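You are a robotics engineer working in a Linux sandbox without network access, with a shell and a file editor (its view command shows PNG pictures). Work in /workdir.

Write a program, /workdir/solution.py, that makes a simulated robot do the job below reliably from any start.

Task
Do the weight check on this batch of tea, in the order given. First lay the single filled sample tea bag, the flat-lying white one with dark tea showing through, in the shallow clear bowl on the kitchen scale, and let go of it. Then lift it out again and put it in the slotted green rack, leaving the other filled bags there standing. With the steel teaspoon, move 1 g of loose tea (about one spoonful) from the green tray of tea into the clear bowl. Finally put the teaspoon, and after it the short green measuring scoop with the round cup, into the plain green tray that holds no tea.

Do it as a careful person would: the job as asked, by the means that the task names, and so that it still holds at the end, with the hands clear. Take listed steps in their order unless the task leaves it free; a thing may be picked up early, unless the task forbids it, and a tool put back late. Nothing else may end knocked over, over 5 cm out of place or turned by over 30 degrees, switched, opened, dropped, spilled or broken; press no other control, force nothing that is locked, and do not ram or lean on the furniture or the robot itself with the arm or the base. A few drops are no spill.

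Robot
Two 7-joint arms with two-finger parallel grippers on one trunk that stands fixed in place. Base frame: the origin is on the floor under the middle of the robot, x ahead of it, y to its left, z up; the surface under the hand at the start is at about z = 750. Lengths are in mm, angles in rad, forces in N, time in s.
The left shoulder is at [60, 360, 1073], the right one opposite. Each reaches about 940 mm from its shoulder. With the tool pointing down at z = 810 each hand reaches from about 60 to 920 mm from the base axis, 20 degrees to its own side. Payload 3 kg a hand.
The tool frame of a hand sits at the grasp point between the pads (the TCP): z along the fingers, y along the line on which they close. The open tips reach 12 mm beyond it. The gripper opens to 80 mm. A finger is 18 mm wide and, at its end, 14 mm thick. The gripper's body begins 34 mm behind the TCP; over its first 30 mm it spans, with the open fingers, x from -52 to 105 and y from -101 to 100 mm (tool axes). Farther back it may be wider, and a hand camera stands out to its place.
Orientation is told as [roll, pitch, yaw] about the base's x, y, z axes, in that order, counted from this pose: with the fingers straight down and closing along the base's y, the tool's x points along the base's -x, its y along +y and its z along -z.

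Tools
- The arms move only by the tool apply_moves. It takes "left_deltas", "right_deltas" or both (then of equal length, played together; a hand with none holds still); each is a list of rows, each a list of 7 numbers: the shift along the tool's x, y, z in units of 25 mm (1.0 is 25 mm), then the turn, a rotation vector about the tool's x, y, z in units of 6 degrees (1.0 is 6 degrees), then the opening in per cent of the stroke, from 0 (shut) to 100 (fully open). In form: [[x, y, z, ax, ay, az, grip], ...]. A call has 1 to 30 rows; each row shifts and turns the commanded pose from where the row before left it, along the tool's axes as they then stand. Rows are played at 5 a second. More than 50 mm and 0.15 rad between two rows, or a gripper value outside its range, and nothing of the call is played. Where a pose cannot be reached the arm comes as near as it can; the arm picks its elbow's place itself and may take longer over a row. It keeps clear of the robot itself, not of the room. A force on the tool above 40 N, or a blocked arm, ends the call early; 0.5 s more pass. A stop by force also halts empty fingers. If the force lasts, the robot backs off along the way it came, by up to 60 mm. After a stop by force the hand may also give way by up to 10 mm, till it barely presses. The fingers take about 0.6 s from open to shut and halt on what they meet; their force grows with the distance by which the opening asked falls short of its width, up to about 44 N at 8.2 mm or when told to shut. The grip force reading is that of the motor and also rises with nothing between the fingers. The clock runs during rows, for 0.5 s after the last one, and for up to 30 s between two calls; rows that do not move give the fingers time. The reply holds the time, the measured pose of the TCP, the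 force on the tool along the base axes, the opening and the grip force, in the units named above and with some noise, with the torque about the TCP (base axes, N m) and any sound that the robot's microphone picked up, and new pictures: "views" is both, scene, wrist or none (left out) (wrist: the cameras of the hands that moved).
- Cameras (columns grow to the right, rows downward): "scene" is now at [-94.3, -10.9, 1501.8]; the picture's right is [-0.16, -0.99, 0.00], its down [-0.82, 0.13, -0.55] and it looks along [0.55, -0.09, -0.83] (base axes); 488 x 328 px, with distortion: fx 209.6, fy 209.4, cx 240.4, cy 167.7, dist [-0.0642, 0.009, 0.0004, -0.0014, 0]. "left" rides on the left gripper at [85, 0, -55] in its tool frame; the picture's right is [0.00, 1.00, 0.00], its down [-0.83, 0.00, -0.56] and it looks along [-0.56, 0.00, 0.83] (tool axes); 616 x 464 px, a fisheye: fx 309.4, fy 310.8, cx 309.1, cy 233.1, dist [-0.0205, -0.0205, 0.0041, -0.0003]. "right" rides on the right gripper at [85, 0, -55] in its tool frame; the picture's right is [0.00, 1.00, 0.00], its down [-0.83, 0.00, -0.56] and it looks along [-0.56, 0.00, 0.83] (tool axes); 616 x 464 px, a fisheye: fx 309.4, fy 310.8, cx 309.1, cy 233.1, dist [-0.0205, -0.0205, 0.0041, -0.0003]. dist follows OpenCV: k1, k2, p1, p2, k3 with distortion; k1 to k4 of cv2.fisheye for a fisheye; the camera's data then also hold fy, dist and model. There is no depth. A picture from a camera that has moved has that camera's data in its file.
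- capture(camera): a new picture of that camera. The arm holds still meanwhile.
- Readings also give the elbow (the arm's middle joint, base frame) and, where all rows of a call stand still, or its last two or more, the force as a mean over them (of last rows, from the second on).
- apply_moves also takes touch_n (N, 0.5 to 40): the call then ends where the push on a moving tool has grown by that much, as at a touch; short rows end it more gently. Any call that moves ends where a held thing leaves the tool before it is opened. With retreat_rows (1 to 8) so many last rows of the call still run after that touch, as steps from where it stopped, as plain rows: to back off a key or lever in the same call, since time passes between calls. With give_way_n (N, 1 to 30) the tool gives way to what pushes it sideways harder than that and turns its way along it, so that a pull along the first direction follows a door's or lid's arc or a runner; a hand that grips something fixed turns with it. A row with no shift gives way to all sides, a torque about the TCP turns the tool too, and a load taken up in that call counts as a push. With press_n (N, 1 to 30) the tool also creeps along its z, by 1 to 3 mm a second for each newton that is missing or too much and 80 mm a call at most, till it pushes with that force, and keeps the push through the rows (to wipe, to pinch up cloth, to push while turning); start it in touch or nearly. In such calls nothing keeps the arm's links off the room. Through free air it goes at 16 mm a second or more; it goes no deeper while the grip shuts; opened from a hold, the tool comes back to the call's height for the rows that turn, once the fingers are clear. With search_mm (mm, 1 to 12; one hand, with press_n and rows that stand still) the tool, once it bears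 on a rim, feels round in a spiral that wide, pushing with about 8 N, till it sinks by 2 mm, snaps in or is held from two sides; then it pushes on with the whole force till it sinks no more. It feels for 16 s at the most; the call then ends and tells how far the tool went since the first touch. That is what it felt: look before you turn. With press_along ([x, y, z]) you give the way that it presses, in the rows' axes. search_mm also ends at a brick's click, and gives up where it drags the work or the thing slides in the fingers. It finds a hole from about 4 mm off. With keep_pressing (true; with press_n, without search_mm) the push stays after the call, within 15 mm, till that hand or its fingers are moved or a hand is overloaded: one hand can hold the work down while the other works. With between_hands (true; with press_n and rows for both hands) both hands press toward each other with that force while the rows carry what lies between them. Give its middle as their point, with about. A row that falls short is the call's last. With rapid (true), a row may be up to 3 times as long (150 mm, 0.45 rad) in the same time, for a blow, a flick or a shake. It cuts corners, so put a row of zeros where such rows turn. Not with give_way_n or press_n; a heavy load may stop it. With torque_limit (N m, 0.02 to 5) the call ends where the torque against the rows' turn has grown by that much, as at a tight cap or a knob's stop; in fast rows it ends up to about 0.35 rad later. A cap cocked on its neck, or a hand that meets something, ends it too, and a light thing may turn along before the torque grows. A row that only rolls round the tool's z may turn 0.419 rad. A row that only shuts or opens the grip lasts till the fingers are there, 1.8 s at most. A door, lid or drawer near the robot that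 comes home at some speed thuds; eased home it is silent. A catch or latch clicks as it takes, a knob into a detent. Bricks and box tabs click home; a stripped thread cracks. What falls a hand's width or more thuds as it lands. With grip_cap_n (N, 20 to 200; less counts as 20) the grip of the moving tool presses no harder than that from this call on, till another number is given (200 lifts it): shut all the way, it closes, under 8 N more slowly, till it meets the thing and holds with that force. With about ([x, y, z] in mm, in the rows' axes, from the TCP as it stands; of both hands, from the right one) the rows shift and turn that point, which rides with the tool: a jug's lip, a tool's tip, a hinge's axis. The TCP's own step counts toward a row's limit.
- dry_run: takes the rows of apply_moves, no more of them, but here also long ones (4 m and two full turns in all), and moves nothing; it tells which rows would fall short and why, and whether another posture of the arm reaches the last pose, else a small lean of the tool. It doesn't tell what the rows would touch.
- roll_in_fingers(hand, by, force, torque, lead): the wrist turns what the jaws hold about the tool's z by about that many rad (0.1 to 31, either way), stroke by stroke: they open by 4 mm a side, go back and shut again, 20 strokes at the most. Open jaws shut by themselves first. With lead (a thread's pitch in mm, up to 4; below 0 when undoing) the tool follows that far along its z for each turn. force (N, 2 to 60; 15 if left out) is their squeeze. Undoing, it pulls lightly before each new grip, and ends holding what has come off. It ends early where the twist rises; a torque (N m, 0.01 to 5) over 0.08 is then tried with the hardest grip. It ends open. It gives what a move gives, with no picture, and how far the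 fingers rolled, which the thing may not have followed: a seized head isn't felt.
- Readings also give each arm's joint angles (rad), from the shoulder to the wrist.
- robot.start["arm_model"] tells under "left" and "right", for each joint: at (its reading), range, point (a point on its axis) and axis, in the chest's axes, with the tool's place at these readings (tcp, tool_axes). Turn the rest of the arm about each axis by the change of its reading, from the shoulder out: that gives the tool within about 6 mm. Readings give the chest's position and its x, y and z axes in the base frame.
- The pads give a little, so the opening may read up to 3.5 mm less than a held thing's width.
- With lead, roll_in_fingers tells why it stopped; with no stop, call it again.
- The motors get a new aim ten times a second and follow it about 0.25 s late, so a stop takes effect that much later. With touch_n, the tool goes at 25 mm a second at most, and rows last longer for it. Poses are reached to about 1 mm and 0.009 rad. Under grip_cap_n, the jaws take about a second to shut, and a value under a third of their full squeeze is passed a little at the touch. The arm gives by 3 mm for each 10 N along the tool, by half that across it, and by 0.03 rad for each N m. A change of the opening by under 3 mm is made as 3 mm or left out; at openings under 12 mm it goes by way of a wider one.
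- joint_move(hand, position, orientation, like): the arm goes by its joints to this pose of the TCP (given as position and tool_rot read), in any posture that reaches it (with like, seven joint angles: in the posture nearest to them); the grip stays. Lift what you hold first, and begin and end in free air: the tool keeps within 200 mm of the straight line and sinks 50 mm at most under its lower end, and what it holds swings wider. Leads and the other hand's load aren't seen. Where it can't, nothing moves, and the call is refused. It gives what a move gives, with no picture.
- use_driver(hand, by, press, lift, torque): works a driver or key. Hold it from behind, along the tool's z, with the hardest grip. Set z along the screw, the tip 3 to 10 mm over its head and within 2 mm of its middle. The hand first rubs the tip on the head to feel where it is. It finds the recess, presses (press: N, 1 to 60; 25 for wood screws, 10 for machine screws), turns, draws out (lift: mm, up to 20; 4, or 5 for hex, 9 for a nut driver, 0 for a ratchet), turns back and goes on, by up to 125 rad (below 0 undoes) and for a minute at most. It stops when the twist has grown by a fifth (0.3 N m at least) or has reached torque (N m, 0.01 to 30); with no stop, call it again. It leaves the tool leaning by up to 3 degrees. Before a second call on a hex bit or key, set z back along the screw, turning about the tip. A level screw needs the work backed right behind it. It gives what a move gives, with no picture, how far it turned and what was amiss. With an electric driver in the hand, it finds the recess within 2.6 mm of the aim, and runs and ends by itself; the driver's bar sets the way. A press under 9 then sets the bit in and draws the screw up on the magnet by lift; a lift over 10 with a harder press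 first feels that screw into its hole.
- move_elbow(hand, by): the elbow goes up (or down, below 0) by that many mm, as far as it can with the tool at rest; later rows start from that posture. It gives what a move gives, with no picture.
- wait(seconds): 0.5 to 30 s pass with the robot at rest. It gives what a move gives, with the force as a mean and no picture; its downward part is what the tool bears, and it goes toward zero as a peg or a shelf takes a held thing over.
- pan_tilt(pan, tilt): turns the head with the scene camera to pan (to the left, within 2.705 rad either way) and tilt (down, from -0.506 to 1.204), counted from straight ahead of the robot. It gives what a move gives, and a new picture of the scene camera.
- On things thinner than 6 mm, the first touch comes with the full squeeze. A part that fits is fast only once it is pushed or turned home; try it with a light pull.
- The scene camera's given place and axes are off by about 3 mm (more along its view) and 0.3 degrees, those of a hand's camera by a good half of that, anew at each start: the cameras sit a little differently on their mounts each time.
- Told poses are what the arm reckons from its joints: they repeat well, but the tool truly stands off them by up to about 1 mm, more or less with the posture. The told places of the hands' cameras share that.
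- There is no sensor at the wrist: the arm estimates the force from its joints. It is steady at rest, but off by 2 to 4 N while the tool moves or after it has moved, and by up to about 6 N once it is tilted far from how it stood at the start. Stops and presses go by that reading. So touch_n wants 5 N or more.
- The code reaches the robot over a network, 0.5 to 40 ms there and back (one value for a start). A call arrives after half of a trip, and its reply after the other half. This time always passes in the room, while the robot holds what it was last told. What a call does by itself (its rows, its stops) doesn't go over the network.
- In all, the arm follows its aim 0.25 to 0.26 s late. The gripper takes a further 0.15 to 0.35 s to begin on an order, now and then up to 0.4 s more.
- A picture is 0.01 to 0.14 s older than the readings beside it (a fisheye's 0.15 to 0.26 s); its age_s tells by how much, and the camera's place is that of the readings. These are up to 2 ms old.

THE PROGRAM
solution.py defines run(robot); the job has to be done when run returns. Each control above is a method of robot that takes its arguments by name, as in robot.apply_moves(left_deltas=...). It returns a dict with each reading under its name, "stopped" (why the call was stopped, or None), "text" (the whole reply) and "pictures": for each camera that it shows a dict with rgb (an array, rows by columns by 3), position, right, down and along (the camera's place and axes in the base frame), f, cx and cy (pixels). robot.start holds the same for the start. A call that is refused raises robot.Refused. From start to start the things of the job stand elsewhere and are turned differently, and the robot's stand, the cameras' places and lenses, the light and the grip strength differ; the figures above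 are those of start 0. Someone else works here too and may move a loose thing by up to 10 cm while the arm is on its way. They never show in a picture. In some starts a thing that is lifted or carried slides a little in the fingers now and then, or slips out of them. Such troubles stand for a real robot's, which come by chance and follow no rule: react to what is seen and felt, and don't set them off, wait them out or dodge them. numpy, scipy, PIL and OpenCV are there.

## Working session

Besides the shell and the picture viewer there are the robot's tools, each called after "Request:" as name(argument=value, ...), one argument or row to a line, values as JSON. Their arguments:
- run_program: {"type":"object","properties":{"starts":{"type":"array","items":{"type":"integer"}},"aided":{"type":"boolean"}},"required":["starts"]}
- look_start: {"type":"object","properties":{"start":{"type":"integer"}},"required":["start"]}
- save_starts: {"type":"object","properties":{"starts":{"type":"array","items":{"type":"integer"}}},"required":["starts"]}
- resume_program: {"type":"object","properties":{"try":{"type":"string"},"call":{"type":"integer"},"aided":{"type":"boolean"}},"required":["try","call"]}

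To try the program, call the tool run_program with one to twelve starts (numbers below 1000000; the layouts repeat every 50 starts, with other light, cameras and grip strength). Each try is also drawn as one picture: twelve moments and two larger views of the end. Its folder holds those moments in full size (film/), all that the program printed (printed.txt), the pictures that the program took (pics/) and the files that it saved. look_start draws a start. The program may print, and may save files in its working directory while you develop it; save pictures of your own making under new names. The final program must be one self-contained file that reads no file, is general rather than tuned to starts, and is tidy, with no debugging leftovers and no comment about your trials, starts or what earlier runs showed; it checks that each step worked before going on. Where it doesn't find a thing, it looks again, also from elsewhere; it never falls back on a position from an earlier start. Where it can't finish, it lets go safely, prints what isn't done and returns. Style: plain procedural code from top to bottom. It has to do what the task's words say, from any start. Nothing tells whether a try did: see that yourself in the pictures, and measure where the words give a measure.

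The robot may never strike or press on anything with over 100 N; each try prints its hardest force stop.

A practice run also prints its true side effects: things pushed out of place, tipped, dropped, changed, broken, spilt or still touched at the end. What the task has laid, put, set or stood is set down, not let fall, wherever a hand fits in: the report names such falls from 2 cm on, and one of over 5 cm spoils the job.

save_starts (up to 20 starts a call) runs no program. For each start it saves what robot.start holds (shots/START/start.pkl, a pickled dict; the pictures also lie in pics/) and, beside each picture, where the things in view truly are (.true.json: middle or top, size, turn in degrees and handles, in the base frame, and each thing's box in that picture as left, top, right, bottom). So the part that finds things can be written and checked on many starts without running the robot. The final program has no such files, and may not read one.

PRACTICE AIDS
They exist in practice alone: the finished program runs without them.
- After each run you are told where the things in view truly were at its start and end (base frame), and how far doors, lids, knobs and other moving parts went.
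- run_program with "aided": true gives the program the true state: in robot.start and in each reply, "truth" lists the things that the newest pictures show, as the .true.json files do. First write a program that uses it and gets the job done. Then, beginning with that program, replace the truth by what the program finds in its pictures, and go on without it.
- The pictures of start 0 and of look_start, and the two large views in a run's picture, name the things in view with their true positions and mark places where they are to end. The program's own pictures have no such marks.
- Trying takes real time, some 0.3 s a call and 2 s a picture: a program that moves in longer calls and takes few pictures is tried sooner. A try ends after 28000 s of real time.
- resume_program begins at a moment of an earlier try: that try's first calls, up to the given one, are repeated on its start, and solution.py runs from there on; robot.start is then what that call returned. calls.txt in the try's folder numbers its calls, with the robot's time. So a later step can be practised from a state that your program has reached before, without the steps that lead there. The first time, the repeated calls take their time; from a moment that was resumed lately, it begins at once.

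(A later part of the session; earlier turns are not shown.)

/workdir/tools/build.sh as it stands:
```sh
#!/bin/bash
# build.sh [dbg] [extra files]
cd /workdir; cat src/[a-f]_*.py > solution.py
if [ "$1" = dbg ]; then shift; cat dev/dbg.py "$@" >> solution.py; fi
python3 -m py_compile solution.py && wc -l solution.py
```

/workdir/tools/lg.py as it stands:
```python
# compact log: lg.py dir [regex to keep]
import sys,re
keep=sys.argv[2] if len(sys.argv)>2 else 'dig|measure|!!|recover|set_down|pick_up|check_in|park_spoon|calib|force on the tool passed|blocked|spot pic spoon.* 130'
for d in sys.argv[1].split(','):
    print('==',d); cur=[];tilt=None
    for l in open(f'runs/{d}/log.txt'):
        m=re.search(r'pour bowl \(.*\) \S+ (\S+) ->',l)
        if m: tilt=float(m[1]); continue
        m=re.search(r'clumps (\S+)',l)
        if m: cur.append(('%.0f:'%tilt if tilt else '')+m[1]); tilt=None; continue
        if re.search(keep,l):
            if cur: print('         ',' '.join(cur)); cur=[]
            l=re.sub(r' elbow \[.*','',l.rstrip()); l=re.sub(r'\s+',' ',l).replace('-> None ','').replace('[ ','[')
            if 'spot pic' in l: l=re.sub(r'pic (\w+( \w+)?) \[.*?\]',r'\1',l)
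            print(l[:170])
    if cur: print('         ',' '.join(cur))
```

Request:
resume_program(
  try="039_start118",
  call=87,
  aided=true,
)

```text
start 118: the program ran to its end; ended at 286 s after 104 calls; force stops 0; side effects: none; picture: runs/040_start118/film.png
truly, at the start (base frame, mm): sample tea bag middle [490.0, 17.0, 757.0], turned -90.0 degrees; weighing bowl middle [629.0, -364.0, 801.0], turned -90.0 degrees; slotted rack middle [701.0, 215.0, 781.0], turned -90.0 degrees; teaspoon middle [443.0, -277.0, 757.0], turned -104.0 degrees; tea tray middle [702.0, -180.0, 780.0], turned -88.0 degrees; bright green tray middle [691.0, -14.0, 780.0], turned -87.0 degrees; measuring scoop middle [439.0, -522.0, 763.0], turned -66.0 degrees; empty tea bag middle [666.0, -515.0, 797.0]; tare button middle [539.0, -351.0, 772.0], slid to -0.0 (shut 0.0, open 2.0); power button middle [545.0, -331.0, 772.0], slid to -0.0 (shut 0.0, open 2.0); pink basket middle [647.0, -512.0, 786.0], turned -91.0 degrees; bag bundle middle [695.0, -514.0, 798.0], turned -91.0 degrees; empty tea bag middle [577.0, -506.0, 758.0]; empty tea bag middle [576.0, -502.0, 756.0]; empty tea bag middle [567.0, -508.0, 754.0]; kitchen scale middle [606.0, -358.0, 766.0], turned -105.0 degrees
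truly, at the end (base frame, mm): sample tea bag middle [532.0, 175.0, 783.0]; weighing bowl middle [630.0, -365.0, 801.0], turned -90.0 degrees; slotted rack middle [701.0, 216.0, 781.0], turned -90.0 degrees; teaspoon middle [443.0, -277.0, 757.0], turned -104.0 degrees; tea tray middle [702.0, -180.0, 780.0], turned -89.0 degrees; bright green tray middle [691.0, -14.0, 780.0], turned -87.0 degrees; measuring scoop middle [439.0, -522.0, 763.0], turned -66.0 degrees; filled tea bag middle [610.0, 200.0, 825.0], turned -89.0 degrees; filled tea bag middle [603.0, 123.0, 825.0], turned -89.0 degrees; filled tea bag middle [627.0, 199.0, 826.0], turned -91.0 degrees; filled tea bag middle [623.0, 124.0, 825.0], turned -90.0 degrees; filled tea bag middle [647.0, 199.0, 824.0], turned -89.0 degrees; filled tea bag middle [640.0, 123.0, 824.0], turned -89.0 degrees; filled tea bag middle [665.0, 197.0, 825.0], turned -89.0 degrees; filled tea bag middle [657.0, 122.0, 826.0], turned -90.0 degrees; filled tea bag middle [682.0, 199.0, 826.0], turned -90.0 degrees
truly, parts that move: tare button slides from 0 (shut) to 2 (open) mm: -0 at the start, -0 to -0 on the way, -0 at the end; power button slides from 0 (shut) to 2 (open) mm: -0 at the start, -0 to -0 on the way, -0 at the end
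put_bag_in_rack: the bag has to be laid flat first
```

```bash
cd /workdir; python3 tools/lg.py 040_start118 'spot pic bag|pick_up bag|set_down|!!|survey|choose_grip' | cut -c1-150 | head -24
```

```text
== 040_start118
 153.6 spot bag 130 -> ([521.4 -394.6 750. 132.1] 0.03) p3 err [0.4 1.4 -137.9] tilt None
 155.8 spot bag 130 -> ([521.1 -394. 750. 132.5] 0.07) p4 err [0.1 2. -137.5] tilt None
 155.8 choose_grip bag .. -> None
 155.8 choose_grip bag .. -> None
 155.8 choose_grip bag .. -> grip([38. 22. 17.] spin 210 lean -15 roll 0)
 162.7 spot bag 120 -> ([498. -364.7 782. -140.8] -0.02) p5 err [-23. 31.3 -50.8] tilt None
 166.1 spot bag 130 -> ([520.6 -394.6 750. 132.7] 0.06) p6 err [-0.4 1.4 -137.3] tilt None
 166.1 choose_grip bag .. -> grip([38. 22. 17.] spin 210 lean -15 roll 0)
 172.4 spot bag 120 -> ([519.8 -393.6 750. 132.5] -0.02) p7 err [-1.2 2.4 -137.5] tilt None
 183.4 pick_up bag .. hand [477.9 -381.5 826.9 -17.5 -15. 0. ] open 2.0 f 18
 193.3 set_down [479.8 -125.3 800. 1.7 0. 0. ] hand [480.5 -125.5 844.4 2.2 -0.1 0. ] open 31.9 f 0
 205.8 spot bag 130 -> ([518.8 -173.4 750. 159.6] 0.33) p10 err [-0.2 0.6 -110.4] tilt None
 208.0 spot bag 130 -> ([518.7 -171.8 750. 162.1] 0.31) p11 err [-0.3 2.2 -107.9] tilt None
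 208.0 choose_grip bag .. -> None
 208.0 choose_grip bag .. -> grip([10. 0. 17.] spin 195 lean -10 roll 0)
 208.0 choose_grip bag .. -> grip([10. 0. 17.] spin 195 lean -10 roll 0)
 211.8 spot bag 120 -> ([517.2 -172.4 750. 160. ] 0.15) p12 err [-1.8 1.6 -110. ] tilt None
 222.7 pick_up bag .. hand [508.8 -169. 826.5 -3.8 -9.8 0.3] open 2.0 f 18
 234.0 set_down [620.7 -355.8 806. -30. -10. 0. ] hand [620.9 -355.8 850.9 -30.1 -10.1 -0.3] open 31.9 f 0
 236.4 spot bag 130 -> ([618. -372.3 785. 129.4] 0.45) p14 err [-7. -0.3 -140.6] tilt None
 239.2 spot bag 130 -> ([617.8 -372.5 785. 129. ] 0.45) p15 err [-7.2 -0.5 -141. ] tilt None
 239.2 choose_grip bag .. -> grip([10. 0. 17.] spin 90 lean -15 roll 0)
 250.0 spot bag 120 -> ([622.7 -370.2 785. 127.3] 0.30) p16 err [-2.3 1.8 -142.7] tilt None
```

```bash
cd /workdir && tools/build.sh dbg
```

```text
1219 solution.py
```

Request:
run_program(
  starts=[158,159,160,161,162,163,164,165,166,167,168,169],
  aided=true,
)

```text
start 158: the program ran to its end; ended at 431 s after 270 calls; force stops 0; side effects: none; picture: runs/041_start158/film.png
truly, at the start (base frame, mm): sample tea bag middle [540.0, 67.0, 757.0], turned -90.0 degrees; weighing bowl middle [679.0, -314.0, 801.0], turned -90.0 degrees; slotted rack middle [751.0, 265.0, 781.0], turned -90.0 degrees; teaspoon middle [510.0, -243.0, 757.0], turned 92.0 degrees; tea tray middle [752.0, -130.0, 780.0], turned -89.0 degrees; bright green tray middle [741.0, 36.0, 780.0], turned -87.0 degrees; measuring scoop middle [485.0, -387.0, 763.0], turned -99.0 degrees; filled tea bag middle [690.0, 173.0, 824.0], turned -89.0 degrees; filled tea bag middle [673.0, 173.0, 825.0], turned -90.0 degrees; filled tea bag middle [707.0, 172.0,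 826.0], turned -90.0 degrees; filled tea bag middle [653.0, 173.0, 825.0], turned -89.0 degrees; filled tea bag middle [728.0, 173.0, 825.0], turned -91.0 degrees; filled tea bag middle [745.0, 173.0, 825.0], turned -90.0 degrees; filled tea bag middle [767.0, 173.0, 824.0], turned -91.0 degrees; filled tea bag middle [784.0, 171.0, 827.0], turned -91.0 degrees; filled tea bag middle [677.0, 248.0, 826.0], turned -91.0 degrees
truly, at the end (base frame, mm): sample tea bag middle [592.0, 216.0, 781.0]; weighing bowl middle [680.0, -314.0, 801.0], turned -90.0 degrees; slotted rack middle [751.0, 265.0, 781.0], turned -90.0 degrees; teaspoon middle [770.0, 12.0, 761.0], turned 2.0 degrees; tea tray middle [752.0, -130.0, 780.0], turned -89.0 degrees; bright green tray middle [741.0, 36.0, 780.0], turned -87.0 degrees; measuring scoop middle [663.0, 29.0, 767.0], turned -159.0 degrees; tare button middle [589.0, -301.0, 772.0], slid to -0.0 (shut 0.0, open 2.0); power button middle [595.0, -281.0, 772.0], slid to -0.0 (shut 0.0, open 2.0); kitchen scale middle [656.0, -308.0, 766.0], turned -105.0 degrees; empty tea bag middle [626.0, -452.0, 756.0]; empty tea bag middle [627.0, -457.0, 758.0]; empty tea bag middle [637.0, -466.0, 757.0]; pink basket middle [697.0, -463.0, 786.0], turned -91.0 degrees; empty tea bag middle [716.0, -466.0, 797.0]; bag bundle middle [745.0, -464.0, 798.0], turned -91.0 degrees
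truly, parts that move: tare button slides from 0 (shut) to 2 (open) mm: -0 at the start, -0 to -0 on the way, -0 at the end; power button slides from 0 (shut) to 2 (open) mm: -0 at the start, -0 to -0 on the way, -0 at the end
tea in the bowl: about 1.03 g
done

start 159: the program ran to its end; ended at 434 s after 270 calls; force stops 0; side effects: none; picture: runs/041_start159/film.png
truly, at the start (base frame, mm): sample tea bag middle [540.0, 67.0, 757.0], turned -90.0 degrees; weighing bowl middle [679.0, -314.0, 801.0], turned -90.0 degrees; slotted rack middle [751.0, 265.0, 781.0], turned -90.0 degrees; teaspoon middle [465.0, -55.0, 757.0], turned -98.0 degrees; tea tray middle [752.0, -130.0, 780.0], turned -89.0 degrees; bright green tray middle [741.0, 36.0, 780.0], turned -87.0 degrees; measuring scoop middle [482.0, -243.0, 763.0], turned -68.0 degrees; filled tea bag middle [653.0, 173.0, 825.0], turned -89.0 degrees; filled tea bag middle [673.0, 173.0, 825.0], turned -90.0 degrees; tare button middle [589.0, -301.0, 772.0], slid to -0.0 (shut 0.0, open 2.0); filled tea bag middle [690.0, 173.0, 824.0], turned -89.0 degrees; power button middle [595.0, -281.0, 772.0], slid to -0.0 (shut 0.0, open 2.0); filled tea bag middle [707.0, 172.0, 826.0], turned -90.0 degrees; filled tea bag middle [728.0, 173.0, 825.0], turned -91.0 degrees; filled tea bag middle [745.0, 173.0, 825.0], turned -90.0 degrees; filled tea bag middle [767.0, 173.0, 824.0], turned -91.0 degrees
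truly, at the end (base frame, mm): sample tea bag middle [586.0, 222.0, 782.0]; weighing bowl middle [679.0, -314.0, 801.0], turned -90.0 degrees; slotted rack middle [751.0, 265.0, 781.0], turned -90.0 degrees; teaspoon middle [770.0, 13.0, 761.0], turned 3.0 degrees; tea tray middle [752.0, -130.0, 780.0], turned -89.0 degrees; bright green tray middle [742.0, 36.0, 780.0], turned -87.0 degrees; measuring scoop middle [660.0, 23.0, 767.0], turned -123.0 degrees; tare button middle [589.0, -301.0, 772.0], slid to -0.0 (shut 0.0, open 2.0); power button middle [595.0, -281.0, 772.0], slid to -0.0 (shut 0.0, open 2.0); kitchen scale middle [656.0, -308.0, 766.0], turned -105.0 degrees; empty tea bag middle [626.0, -452.0, 756.0]; empty tea bag middle [627.0, -457.0, 758.0]; empty tea bag middle [637.0, -466.0, 757.0]; pink basket middle [697.0, -463.0, 786.0], turned -91.0 degrees; empty tea bag middle [716.0, -466.0, 797.0]; bag bundle middle [745.0, -464.0, 798.0], turned -91.0 degrees
truly, parts that move: tare button slides from 0 (shut) to 2 (open) mm: -0 at the start, -0 to -0 on the way, -0 at the end; power button slides from 0 (shut) to 2 (open) mm: -0 at the start, -0 to -0 on the way, -0 at the end
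tea in the bowl: about 0.90 g
done

start 160: the program ran to its end; ended at 613 s after 396 calls; force stops 0; side effects: none; picture: runs/041_start160/film.png
truly, at the start (base frame, mm): sample tea bag middle [490.0, 117.0, 757.0], turned -90.0 degrees; weighing bowl middle [629.0, -264.0, 801.0], turned -90.0 degrees; slotted rack middle [701.0, 315.0, 781.0], turned -90.0 degrees; teaspoon middle [422.0, -78.0, 757.0], turned -85.0 degrees; tea tray middle [702.0, -80.0, 780.0], turned -88.0 degrees; bright green tray middle [691.0, 86.0, 780.0], turned -87.0 degrees; measuring scoop middle [431.0, -358.0, 763.0], turned -151.0 degrees; filled tea bag middle [603.0, 223.0, 825.0], turned -89.0 degrees; filled tea bag middle [623.0, 224.0, 825.0], turned -90.0 degrees; filled tea bag middle [640.0, 223.0, 824.0], turned -89.0 degrees; filled tea bag middle [657.0, 222.0, 826.0], turned -90.0 degrees; filled tea bag middle [610.0, 300.0, 825.0], turned -89.0 degrees; filled tea bag middle [627.0, 299.0, 826.0], turned -91.0 degrees; filled tea bag middle [678.0, 223.0, 825.0], turned -91.0 degrees; filled tea bag middle [647.0, 299.0, 824.0], turned -89.0 degrees; filled tea bag middle [695.0, 223.0, 825.0], turned -90.0 degrees
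truly, at the end (base frame, mm): sample tea bag middle [534.0, 275.0, 781.0]; weighing bowl middle [629.0, -264.0, 801.0], turned -90.0 degrees; slotted rack middle [701.0, 316.0, 781.0], turned -90.0 degrees; teaspoon middle [720.0, 64.0, 761.0], turned 3.0 degrees; tea tray middle [702.0, -80.0, 780.0], turned -88.0 degrees; bright green tray middle [691.0, 86.0, 780.0], turned -87.0 degrees; measuring scoop middle [605.0, 96.0, 767.0], turned 83.0 degrees; tare button middle [539.0, -251.0, 772.0], slid to -0.0 (shut 0.0, open 2.0); power button middle [545.0, -231.0, 772.0], slid to -0.0 (shut 0.0, open 2.0); kitchen scale middle [606.0, -258.0, 766.0], turned -105.0 degrees; empty tea bag middle [576.0, -402.0, 756.0]; empty tea bag middle [577.0, -406.0, 758.0]; empty tea bag middle [587.0, -416.0, 757.0]; empty tea bag middle [666.0, -415.0, 797.0]; pink basket middle [647.0, -412.0, 786.0], turned -91.0 degrees; bag bundle middle [695.0, -414.0, 798.0], turned -91.0 degrees
truly, parts that move: tare button slides from 0 (shut) to 2 (open) mm: -0 at the start, -0 to -0 on the way, -0 at the end; power button slides from 0 (shut) to 2 (open) mm: -0 at the start, -0 to -0 on the way, -0 at the end
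dose_tea: stopped in row 7 (right hand): the held thing left the tool; the commanded pose is now the measured one
dose_tea: stopped in row 6 (right hand): the held thing left the tool; the commanded pose is now the measured one
tea in the bowl: about 0.93 g
done

start 161: the program ran to its end; ended at 523 s after 326 calls; force stops 0; side effects: none; picture: runs/041_start161/film.png
truly, at the start (base frame, mm): sample tea bag middle [490.0, 67.0, 757.0], turned -90.0 degrees; weighing bowl middle [629.0, -314.0, 801.0], turned -90.0 degrees; slotted rack middle [701.0, 265.0, 781.0], turned -90.0 degrees; teaspoon middle [454.0, -58.0, 757.0], turned -48.0 degrees; tea tray middle [702.0, -130.0, 780.0], turned -89.0 degrees; bright green tray middle [691.0, 36.0, 780.0], turned -87.0 degrees; measuring scoop middle [447.0, -302.0, 763.0], turned -103.0 degrees; filled tea bag middle [603.0, 173.0, 825.0], turned -89.0 degrees; filled tea bag middle [623.0, 173.0, 825.0], turned -90.0 degrees; filled tea bag middle [640.0, 173.0, 824.0], turned -89.0 degrees; filled tea bag middle [610.0, 249.0, 825.0], turned -89.0 degrees; filled tea bag middle [627.0, 249.0, 826.0], turned -91.0 degrees; filled tea bag middle [657.0, 172.0, 826.0], turned -90.0 degrees; filled tea bag middle [648.0, 249.0, 824.0], turned -89.0 degrees; filled tea bag middle [678.0, 173.0, 825.0], turned -91.0 degrees; filled tea bag middle [665.0, 247.0, 825.0], turned -89.0 degrees
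truly, at the end (base frame, mm): sample tea bag middle [545.0, 219.0, 781.0]; weighing bowl middle [629.0, -314.0, 801.0], turned -90.0 degrees; slotted rack middle [701.0, 265.0, 781.0], turned -90.0 degrees; teaspoon middle [721.0, 11.0, 761.0], turned 3.0 degrees; tea tray middle [702.0, -130.0, 780.0], turned -89.0 degrees; bright green tray middle [692.0, 36.0, 780.0], turned -87.0 degrees; measuring scoop middle [629.0, 37.0, 767.0], turned 3.0 degrees; tare button middle [539.0, -301.0, 772.0], slid to -0.0 (shut 0.0, open 2.0); power button middle [545.0, -281.0, 772.0], slid to -0.0 (shut 0.0, open 2.0); kitchen scale middle [606.0, -308.0, 766.0], turned -105.0 degrees; empty tea bag middle [576.0, -452.0, 756.0]; empty tea bag middle [577.0, -457.0, 758.0]; empty tea bag middle [587.0, -466.0, 757.0]; empty tea bag middle [666.0, -466.0, 797.0]; pink basket middle [647.0, -463.0, 786.0], turned -91.0 degrees; bag bundle middle [695.0, -464.0, 798.0], turned -91.0 degrees
truly, parts that move: tare button slides from 0 (shut) to 2 (open) mm: -0 at the start, -0 to -0 on the way, -0 at the end; power button slides from 0 (shut) to 2 (open) mm: -0 at the start, -0 to -0 on the way, -0 at the end
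tea in the bowl: about 0.87 g
done

start 162: the program ran to its end; ended at 500 s after 331 calls; force stops 0; side effects: scoop was dropped, not set down; measuring scoop was let fall 7 cm into its place; picture: runs/041_start162/film.png
truly, at the start (base frame, mm): sample tea bag middle [590.0, 67.0, 757.0], turned -90.0 degrees; weighing bowl middle [729.0, -314.0, 801.0], turned -90.0 degrees; slotted rack middle [801.0, 265.0, 781.0], turned -90.0 degrees; teaspoon middle [582.0, -112.0, 757.0], turned -76.0 degrees; tea tray middle [802.0, -130.0, 780.0], turned -88.0 degrees; bright green tray middle [791.0, 36.0, 780.0], turned -87.0 degrees; measuring scoop middle [541.0, -479.0, 763.0], turned 101.0 degrees; filled tea bag middle [703.0, 173.0, 825.0], turned -89.0 degrees; filled tea bag middle [723.0, 174.0, 825.0], turned -90.0 degrees; tare button middle [639.0, -301.0, 772.0], slid to -0.0 (shut 0.0, open 2.0); power button middle [645.0, -281.0, 772.0], slid to -0.0 (shut 0.0, open 2.0); filled tea bag middle [740.0, 173.0, 824.0], turned -89.0 degrees; filled tea bag middle [710.0, 250.0, 825.0], turned -89.0 degrees; filled tea bag middle [757.0, 172.0, 826.0], turned -90.0 degrees; filled tea bag middle [727.0, 249.0, 826.0], turned -91.0 degrees; kitchen scale middle [706.0, -308.0, 766.0], turned -105.0 degrees
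truly, at the end (base frame, mm): sample tea bag middle [629.0, 226.0, 783.0]; weighing bowl middle [730.0, -315.0, 801.0], turned -90.0 degrees; slotted rack middle [801.0, 265.0, 781.0], turned -90.0 degrees; teaspoon middle [797.0, 9.0, 761.0], turned 4.0 degrees; tea tray middle [802.0, -130.0, 780.0], turned -88.0 degrees; bright green tray middle [791.0, 36.0, 780.0], turned -87.0 degrees; measuring scoop middle [618.0, -341.0, 763.0], turned 110.0 degrees; tare button middle [639.0, -301.0, 772.0], slid to -0.0 (shut 0.0, open 2.0); power button middle [645.0, -281.0, 772.0], slid to -0.0 (shut 0.0, open 2.0); kitchen scale middle [706.0, -308.0, 766.0], turned -105.0 degrees; empty tea bag middle [677.0, -457.0, 758.0]; empty tea bag middle [687.0, -466.0, 757.0]; pink basket middle [747.0, -463.0, 786.0], turned -91.0 degrees; empty tea bag middle [766.0, -465.0, 797.0]; bag bundle middle [795.0, -464.0, 798.0], turned -91.0 degrees
truly, parts that move: tare button slides from 0 (shut) to 2 (open) mm: -0 at the start, -0 to -0 on the way, -0 at the end; power button slides from 0 (shut) to 2 (open) mm: -0 at the start, -0 to -0 on the way, -0 at the end
tea in the bowl: about 0.94 g
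stow_scoop: stopped in row 7 (right hand): the held thing left the tool; the commanded pose is now the measured one
stow_scoop: there is no room to take the scoop
stow_scoop: there is no room to take the scoop
stow_scoop: there is no room to take the scoop
stow_scoop: there is no room to take the scoop
stow_scoop: there is no room to take the scoop
stow_scoop: there is no room to take the scoop
stow_scoop: there is no room to take the scoop
stow_scoop: there is no room to take the scoop
stow_scoop: there is no room to take the scoop
stow_scoop: there is no room to take the scoop
stow_scoop: there is no room to take the scoop
not done: put the scoop in the plain tray

start 163: the program ran to its end; ended at 402 s after 249 calls; force stops 0; side effects: none; picture: runs/041_start163/film.png
truly, at the start (base frame, mm): sample tea bag middle [590.0, 67.0, 757.0], turned -90.0 degrees; weighing bowl middle [729.0, -314.0, 801.0], turned -90.0 degrees; slotted rack middle [801.0, 265.0, 781.0], turned -90.0 degrees; teaspoon middle [522.0, -157.0, 757.0], turned -83.0 degrees; tea tray middle [802.0, -130.0, 780.0], turned -88.0 degrees; bright green tray middle [791.0, 36.0, 780.0], turned -87.0 degrees; measuring scoop middle [537.0, -387.0, 763.0], turned 89.0 degrees; filled tea bag middle [703.0, 173.0, 825.0], turned -89.0 degrees; filled tea bag middle [723.0, 174.0, 825.0], turned -90.0 degrees; filled tea bag middle [740.0, 173.0, 824.0], turned -89.0 degrees; filled tea bag middle [710.0, 250.0, 825.0], turned -89.0 degrees; tare button middle [639.0, -301.0, 772.0], slid to -0.0 (shut 0.0, open 2.0); filled tea bag middle [757.0, 172.0, 826.0], turned -90.0 degrees; filled tea bag middle [727.0, 249.0, 826.0], turned -91.0 degrees; power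 button middle [645.0, -281.0, 772.0], slid to -0.0 (shut 0.0, open 2.0); filled tea bag middle [747.0, 249.0, 824.0], turned -89.0 degrees
truly, at the end (base frame, mm): sample tea bag middle [631.0, 222.0, 781.0]; weighing bowl middle [729.0, -314.0, 801.0], turned -90.0 degrees; slotted rack middle [801.0, 265.0, 781.0], turned -90.0 degrees; teaspoon middle [799.0, 13.0, 761.0], turned 3.0 degrees; tea tray middle [802.0, -130.0, 780.0], turned -88.0 degrees; bright green tray middle [791.0, 36.0, 780.0], turned -87.0 degrees; measuring scoop middle [717.0, 33.0, 767.0], turned -1.0 degrees; tare button middle [639.0, -301.0, 772.0], slid to -0.0 (shut 0.0, open 2.0); power button middle [645.0, -281.0, 772.0], slid to -0.0 (shut 0.0, open 2.0); kitchen scale middle [706.0, -308.0, 766.0], turned -105.0 degrees; empty tea bag middle [677.0, -456.0, 758.0]; empty tea bag middle [687.0, -466.0, 757.0]; pink basket middle [747.0, -462.0, 786.0], turned -91.0 degrees; empty tea bag middle [766.0, -465.0, 797.0]; bag bundle middle [795.0, -464.0, 798.0], turned -91.0 degrees
truly, parts that move: tare button slides from 0 (shut) to 2 (open) mm: -0 at the start, -0 to -0 on the way, -0 at the end; power button slides from 0 (shut) to 2 (open) mm: -0 at the start, -0 to -0 on the way, -0 at the end
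tea in the bowl: about 1.18 g
done

start 164: the program ran to its end; ended at 561 s after 340 calls; force stops 1, the hardest at 40 N; side effects: none; picture: runs/041_start164/film.png
truly, at the start (base frame, mm): sample tea bag middle [490.0, 117.0, 757.0], turned -90.0 degrees; weighing bowl middle [629.0, -264.0, 801.0], turned -90.0 degrees; slotted rack middle [701.0, 315.0, 781.0], turned -90.0 degrees; teaspoon middle [450.0, -13.0, 757.0], turned 143.0 degrees; tea tray middle [702.0, -80.0, 780.0], turned -88.0 degrees; bright green tray middle [691.0, 86.0, 780.0], turned -87.0 degrees; measuring scoop middle [446.0, -210.0, 763.0], turned 175.0 degrees; filled tea bag middle [603.0, 223.0, 825.0], turned -89.0 degrees; filled tea bag middle [623.0, 224.0, 825.0], turned -90.0 degrees; filled tea bag middle [640.0, 223.0, 824.0], turned -89.0 degrees; filled tea bag middle [657.0, 222.0, 826.0], turned -90.0 degrees; filled tea bag middle [678.0, 223.0, 825.0], turned -91.0 degrees; filled tea bag middle [695.0, 223.0, 825.0], turned -90.0 degrees; filled tea bag middle [717.0, 224.0, 824.0], turned -91.0 degrees; filled tea bag middle [610.0, 300.0, 825.0], turned -89.0 degrees; filled tea bag middle [627.0, 299.0, 826.0], turned -91.0 degrees
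truly, at the end (base frame, mm): sample tea bag middle [530.0, 270.0, 783.0]; weighing bowl middle [629.0, -264.0, 801.0], turned -90.0 degrees; slotted rack middle [701.0, 315.0, 781.0], turned -90.0 degrees; teaspoon middle [734.0, 88.0, 761.0], turned 13.0 degrees; tea tray middle [702.0, -80.0, 780.0], turned -88.0 degrees; bright green tray middle [691.0, 86.0, 780.0], turned -87.0 degrees; measuring scoop middle [610.0, 73.0, 767.0], turned -124.0 degrees; tare button middle [539.0, -251.0, 772.0], slid to -0.0 (shut 0.0, open 2.0); power button middle [545.0, -231.0, 772.0], slid to -0.0 (shut 0.0, open 2.0); kitchen scale middle [606.0, -258.0, 766.0], turned -105.0 degrees; empty tea bag middle [576.0, -402.0, 756.0]; empty tea bag middle [577.0, -406.0, 758.0]; empty tea bag middle [587.0, -416.0, 757.0]; empty tea bag middle [666.0, -415.0, 797.0]; pink basket middle [647.0, -412.0, 786.0], turned -91.0 degrees; bag bundle middle [695.0, -414.0, 798.0], turned -91.0 degrees
truly, parts that move: power button slides from 0 (shut) to 2 (open) mm: -0 at the start, -0 to -0 on the way, -0 at the end; tare button slides from 0 (shut) to 2 (open) mm: -0 at the start, -0 to -0 on the way, -0 at the end
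tea in the bowl: about 0.88 g
done

start 165: the program ran to its end; ended at 485 s after 301 calls; force stops 0; side effects: none; picture: runs/041_start165/film.png
truly, at the start (base frame, mm): sample tea bag middle [540.0, 17.0, 757.0], turned -90.0 degrees; weighing bowl middle [679.0, -364.0, 801.0], turned -90.0 degrees; slotted rack middle [751.0, 215.0, 781.0], turned -90.0 degrees; teaspoon middle [486.0, -220.0, 757.0], turned 58.0 degrees; tea tray middle [752.0, -180.0, 780.0], turned -88.0 degrees; bright green tray middle [741.0, -14.0, 780.0], turned -87.0 degrees; measuring scoop middle [478.0, -410.0, 763.0], turned -48.0 degrees; filled tea bag middle [673.0, 124.0, 825.0], turned -90.0 degrees; filled tea bag middle [653.0, 123.0, 825.0], turned -89.0 degrees; filled tea bag middle [690.0, 123.0, 824.0], turned -89.0 degrees; filled tea bag middle [707.0, 122.0, 826.0], turned -90.0 degrees; filled tea bag middle [677.0, 199.0, 826.0], turned -91.0 degrees; filled tea bag middle [660.0, 200.0, 825.0], turned -89.0 degrees; filled tea bag middle [697.0, 199.0, 824.0], turned -89.0 degrees; filled tea bag middle [728.0, 123.0, 825.0], turned -91.0 degrees; filled tea bag middle [715.0, 197.0, 825.0], turned -89.0 degrees
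truly, at the end (base frame, mm): sample tea bag middle [597.0, 160.0, 782.0]; weighing bowl middle [680.0, -364.0, 801.0], turned -90.0 degrees; slotted rack middle [751.0, 215.0, 781.0], turned -90.0 degrees; teaspoon middle [770.0, -38.0, 761.0], turned 3.0 degrees; tea tray middle [752.0, -180.0, 780.0], turned -88.0 degrees; bright green tray middle [741.0, -14.0, 780.0], turned -87.0 degrees; measuring scoop middle [671.0, -8.0, 767.0], turned 56.0 degrees; power button middle [595.0, -331.0, 772.0], slid to -0.0 (shut 0.0, open 2.0); tare button middle [589.0, -351.0, 772.0], slid to -0.0 (shut 0.0, open 2.0); kitchen scale middle [656.0, -358.0, 766.0], turned -105.0 degrees; empty tea bag middle [626.0, -502.0, 756.0]; empty tea bag middle [627.0, -506.0, 758.0]; empty tea bag middle [637.0, -516.0, 757.0]; pink basket middle [697.0, -512.0, 786.0], turned -91.0 degrees; empty tea bag middle [716.0, -515.0, 797.0]; bag bundle middle [745.0, -514.0, 798.0], turned -91.0 degrees
truly, parts that move: tare button slides from 0 (shut) to 2 (open) mm: -0 at the start, -0 to -0 on the way, -0 at the end; power button slides from 0 (shut) to 2 (open) mm: -0 at the start, -0 to -0 on the way, -0 at the end
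tea in the bowl: about 0.86 g
done

start 166: the program ran to its end; ended at 679 s after 425 calls; force stops 0; side effects: none; picture: runs/041_start166/film.png
truly, at the start (base frame, mm): sample tea bag middle [490.0, 67.0, 757.0], turned -90.0 degrees; weighing bowl middle [629.0, -314.0, 801.0], turned -90.0 degrees; slotted rack middle [701.0, 265.0, 781.0], turned -90.0 degrees; teaspoon middle [444.0, -133.0, 757.0], turned -173.0 degrees; tea tray middle [702.0, -130.0, 780.0], turned -89.0 degrees; bright green tray middle [691.0, 36.0, 780.0], turned -87.0 degrees; measuring scoop middle [450.0, -332.0, 763.0], turned -90.0 degrees; filled tea bag middle [603.0, 173.0, 825.0], turned -89.0 degrees; filled tea bag middle [623.0, 173.0, 825.0], turned -90.0 degrees; filled tea bag middle [640.0, 173.0, 824.0], turned -89.0 degrees; filled tea bag middle [657.0, 172.0, 826.0], turned -90.0 degrees; filled tea bag middle [610.0, 249.0, 825.0], turned -89.0 degrees; tare button middle [539.0, -301.0, 772.0], slid to -0.0 (shut 0.0, open 2.0); power button middle [545.0, -281.0, 772.0], slid to -0.0 (shut 0.0, open 2.0); filled tea bag middle [627.0, 249.0, 826.0], turned -91.0 degrees; filled tea bag middle [678.0, 173.0, 825.0], turned -91.0 degrees
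truly, at the end (base frame, mm): sample tea bag middle [538.0, 225.0, 781.0]; weighing bowl middle [629.0, -314.0, 801.0], turned -90.0 degrees; slotted rack middle [701.0, 265.0, 781.0], turned -90.0 degrees; teaspoon middle [720.0, 13.0, 761.0], turned 3.0 degrees; tea tray middle [702.0, -130.0, 780.0], turned -89.0 degrees; bright green tray middle [691.0, 36.0, 780.0], turned -87.0 degrees; measuring scoop middle [625.0, 41.0, 767.0], turned 12.0 degrees; tare button middle [539.0, -301.0, 772.0], slid to -0.0 (shut 0.0, open 2.0); power button middle [545.0, -281.0, 772.0], slid to -0.0 (shut 0.0, open 2.0); kitchen scale middle [606.0, -308.0, 766.0], turned -105.0 degrees; empty tea bag middle [576.0, -452.0, 756.0]; empty tea bag middle [577.0, -457.0, 758.0]; empty tea bag middle [587.0, -466.0, 757.0]; empty tea bag middle [666.0, -466.0, 797.0]; pink basket middle [647.0, -463.0, 786.0], turned -91.0 degrees; bag bundle middle [695.0, -464.0, 798.0], turned -91.0 degrees
truly, parts that move: tare button slides from 0 (shut) to 2 (open) mm: -0 at the start, -0 to -0 on the way, -0 at the end; power button slides from 0 (shut) to 2 (open) mm: -0 at the start, -0 to -0 on the way, -0 at the end
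dose_tea: stopped in row 5 (right hand): the held thing left the tool; the commanded pose is now the measured one
dose_tea: stopped in row 5 (right hand): the held thing left the tool; the commanded pose is now the measured one
tea in the bowl: about 0.85 g
done

start 167: the program ran to its end; ended at 683 s after 414 calls; force stops 0; side effects: none; picture: runs/041_start167/film.png
truly, at the start (base frame, mm): sample tea bag middle [540.0, 117.0, 757.0], turned -90.0 degrees; weighing bowl middle [679.0, -264.0, 801.0], turned -90.0 degrees; slotted rack middle [751.0, 315.0, 781.0], turned -90.0 degrees; teaspoon middle [505.0, -158.0, 757.0], turned 86.0 degrees; tea tray middle [752.0, -80.0, 780.0], turned -88.0 degrees; bright green tray middle [741.0, 86.0, 780.0], turned -87.0 degrees; measuring scoop middle [478.0, -450.0, 763.0], turned -51.0 degrees; filled tea bag middle [653.0, 223.0, 825.0], turned -89.0 degrees; filled tea bag middle [673.0, 224.0, 825.0], turned -90.0 degrees; filled tea bag middle [690.0, 223.0, 824.0], turned -89.0 degrees; filled tea bag middle [660.0, 300.0, 825.0], turned -89.0 degrees; filled tea bag middle [707.0, 222.0, 826.0], turned -90.0 degrees; filled tea bag middle [677.0, 299.0, 826.0], turned -91.0 degrees; filled tea bag middle [697.0, 299.0, 824.0], turned -89.0 degrees; filled tea bag middle [728.0, 223.0, 825.0], turned -91.0 degrees; filled tea bag middle [715.0, 297.0, 825.0], turned -89.0 degrees
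truly, at the end (base frame, mm): sample tea bag middle [587.0, 254.0, 781.0]; weighing bowl middle [680.0, -263.0, 801.0], turned -91.0 degrees; slotted rack middle [751.0, 315.0, 781.0], turned -90.0 degrees; teaspoon middle [750.0, 60.0, 761.0], turned 3.0 degrees; tea tray middle [752.0, -80.0, 780.0], turned -88.0 degrees; bright green tray middle [741.0, 86.0, 780.0], turned -87.0 degrees; measuring scoop middle [676.0, 91.0, 767.0], turned 20.0 degrees; tare button middle [589.0, -251.0, 772.0], slid to -0.0 (shut 0.0, open 2.0); power button middle [595.0, -231.0, 772.0], slid to -0.0 (shut 0.0, open 2.0); kitchen scale middle [656.0, -258.0, 766.0], turned -105.0 degrees; empty tea bag middle [626.0, -402.0, 756.0]; empty tea bag middle [627.0, -406.0, 758.0]; empty tea bag middle [637.0, -416.0, 757.0]; pink basket middle [697.0, -412.0, 786.0], turned -91.0 degrees; empty tea bag middle [716.0, -415.0, 797.0]; bag bundle middle [745.0, -414.0, 798.0], turned -91.0 degrees
truly, parts that move: tare button slides from 0 (shut) to 2 (open) mm: -0 at the start, -0 to -0 on the way, -0 at the end; power button slides from 0 (shut) to 2 (open) mm: -0 at the start, -0 to -0 on the way, -0 at the end
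tea in the bowl: about 1.08 g
done

start 168: the program ran to its end; ended at 508 s after 309 calls; force stops 0; side effects: none; picture: runs/041_start168/film.png
truly, at the start (base frame, mm): sample tea bag middle [490.0, 17.0, 757.0], turned -90.0 degrees; weighing bowl middle [629.0, -364.0, 801.0], turned -90.0 degrees; slotted rack middle [701.0, 215.0, 781.0], turned -90.0 degrees; teaspoon middle [443.0, -277.0, 757.0], turned -104.0 degrees; tea tray middle [702.0, -180.0, 780.0], turned -88.0 degrees; bright green tray middle [691.0, -14.0, 780.0], turned -87.0 degrees; measuring scoop middle [439.0, -522.0, 763.0], turned -66.0 degrees; filled tea bag middle [640.0, 123.0, 824.0], turned -89.0 degrees; filled tea bag middle [623.0, 124.0, 825.0], turned -90.0 degrees; filled tea bag middle [657.0, 122.0, 826.0], turned -90.0 degrees; filled tea bag middle [603.0, 123.0, 825.0], turned -89.0 degrees; filled tea bag middle [678.0, 123.0, 825.0], turned -91.0 degrees; filled tea bag middle [695.0, 123.0, 825.0], turned -90.0 degrees; filled tea bag middle [717.0, 124.0, 824.0], turned -91.0 degrees; filled tea bag middle [627.0, 199.0, 826.0], turned -91.0 degrees; filled tea bag middle [647.0, 199.0, 824.0], turned -89.0 degrees
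truly, at the end (base frame, mm): sample tea bag middle [538.0, 170.0, 781.0]; weighing bowl middle [629.0, -364.0, 801.0], turned -90.0 degrees; slotted rack middle [701.0, 215.0, 781.0], turned -90.0 degrees; teaspoon middle [721.0, -39.0, 761.0], turned 3.0 degrees; tea tray middle [702.0, -180.0, 780.0], turned -88.0 degrees; bright green tray middle [691.0, -14.0, 780.0], turned -87.0 degrees; measuring scoop middle [621.0, -15.0, 767.0], turned -13.0 degrees; power button middle [545.0, -331.0, 772.0], slid to -0.0 (shut 0.0, open 2.0); tare button middle [539.0, -351.0, 772.0], slid to -0.0 (shut 0.0, open 2.0); kitchen scale middle [606.0, -358.0, 766.0], turned -105.0 degrees; empty tea bag middle [578.0, -502.0, 756.0]; empty tea bag middle [579.0, -507.0, 758.0]; empty tea bag middle [589.0, -516.0, 757.0]; empty tea bag middle [667.0, -515.0, 799.0]; pink basket middle [651.0, -512.0, 786.0], turned -91.0 degrees; bag bundle middle [698.0, -514.0, 798.0], turned -91.0 degrees
truly, parts that move: tare button slides from 0 (shut) to 2 (open) mm: -0 at the start, -0 to -0 on the way, -0 at the end; power button slides from 0 (shut) to 2 (open) mm: -0 at the start, -0 to -0 on the way, -0 at the end
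tea in the bowl: about 0.86 g
done

start 169: the program ran to its end; ended at 364 s after 231 calls; force stops 0; side effects: none; picture: runs/041_start169/film.png
truly, at the start (base frame, mm): sample tea bag middle [590.0, 17.0, 757.0], turned -90.0 degrees; weighing bowl middle [729.0, -364.0, 801.0], turned -90.0 degrees; slotted rack middle [801.0, 215.0, 781.0], turned -90.0 degrees; teaspoon middle [543.0, -162.0, 757.0], turned 4.0 degrees; tea tray middle [802.0, -180.0, 780.0], turned -88.0 degrees; bright green tray middle [791.0, -14.0, 780.0], turned -87.0 degrees; measuring scoop middle [524.0, -323.0, 763.0], turned 109.0 degrees; tare button middle [639.0, -351.0, 772.0], slid to -0.0 (shut 0.0, open 2.0); power button middle [645.0, -331.0, 772.0], slid to -0.0 (shut 0.0, open 2.0); kitchen scale middle [706.0, -358.0, 766.0], turned -105.0 degrees; empty tea bag middle [676.0, -502.0, 756.0]; empty tea bag middle [677.0, -506.0, 758.0]; empty tea bag middle [766.0, -515.0, 797.0]; empty tea bag middle [687.0, -516.0, 757.0]; pink basket middle [747.0, -512.0, 786.0], turned -91.0 degrees; bag bundle middle [795.0, -514.0, 798.0], turned -91.0 degrees
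truly, at the end (base frame, mm): sample tea bag middle [644.0, 168.0, 782.0]; weighing bowl middle [729.0, -364.0, 801.0], turned -90.0 degrees; slotted rack middle [801.0, 216.0, 781.0], turned -90.0 degrees; teaspoon middle [810.0, -40.0, 761.0], turned 4.0 degrees; tea tray middle [802.0, -180.0, 780.0], turned -88.0 degrees; bright green tray middle [791.0, -14.0, 780.0], turned -87.0 degrees; measuring scoop middle [719.0, -4.0, 767.0], turned 75.0 degrees; kitchen scale middle [706.0, -358.0, 766.0], turned -105.0 degrees; empty tea bag middle [677.0, -506.0, 758.0]; empty tea bag middle [687.0, -516.0, 757.0]; pink basket middle [747.0, -512.0, 786.0], turned -91.0 degrees; empty tea bag middle [766.0, -515.0, 797.0]
truly, parts that move: tare button slides from 0 (shut) to 2 (open) mm: -0 at the start, -0 to -0 on the way, -0 at the end; power button slides from 0 (shut) to 2 (open) mm: -0 at the start, -0 to -0 on the way, -0 at the end
tea in the bowl: about 0.85 g
done
```

```bash
cd /workdir; ls; wc -l src/*; ls tries 2>/dev/null | tail -15
```

```text
__pycache__
dev
log.txt
pics
runs
shots
solution.py
src
start0
tools
view
  225 src/a_head.py
   98 src/b_vision.py
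  107 src/c_motion.py
  127 src/d_find.py
  229 src/e_handle.py
  358 src/f_steps.py
 1144 total
```

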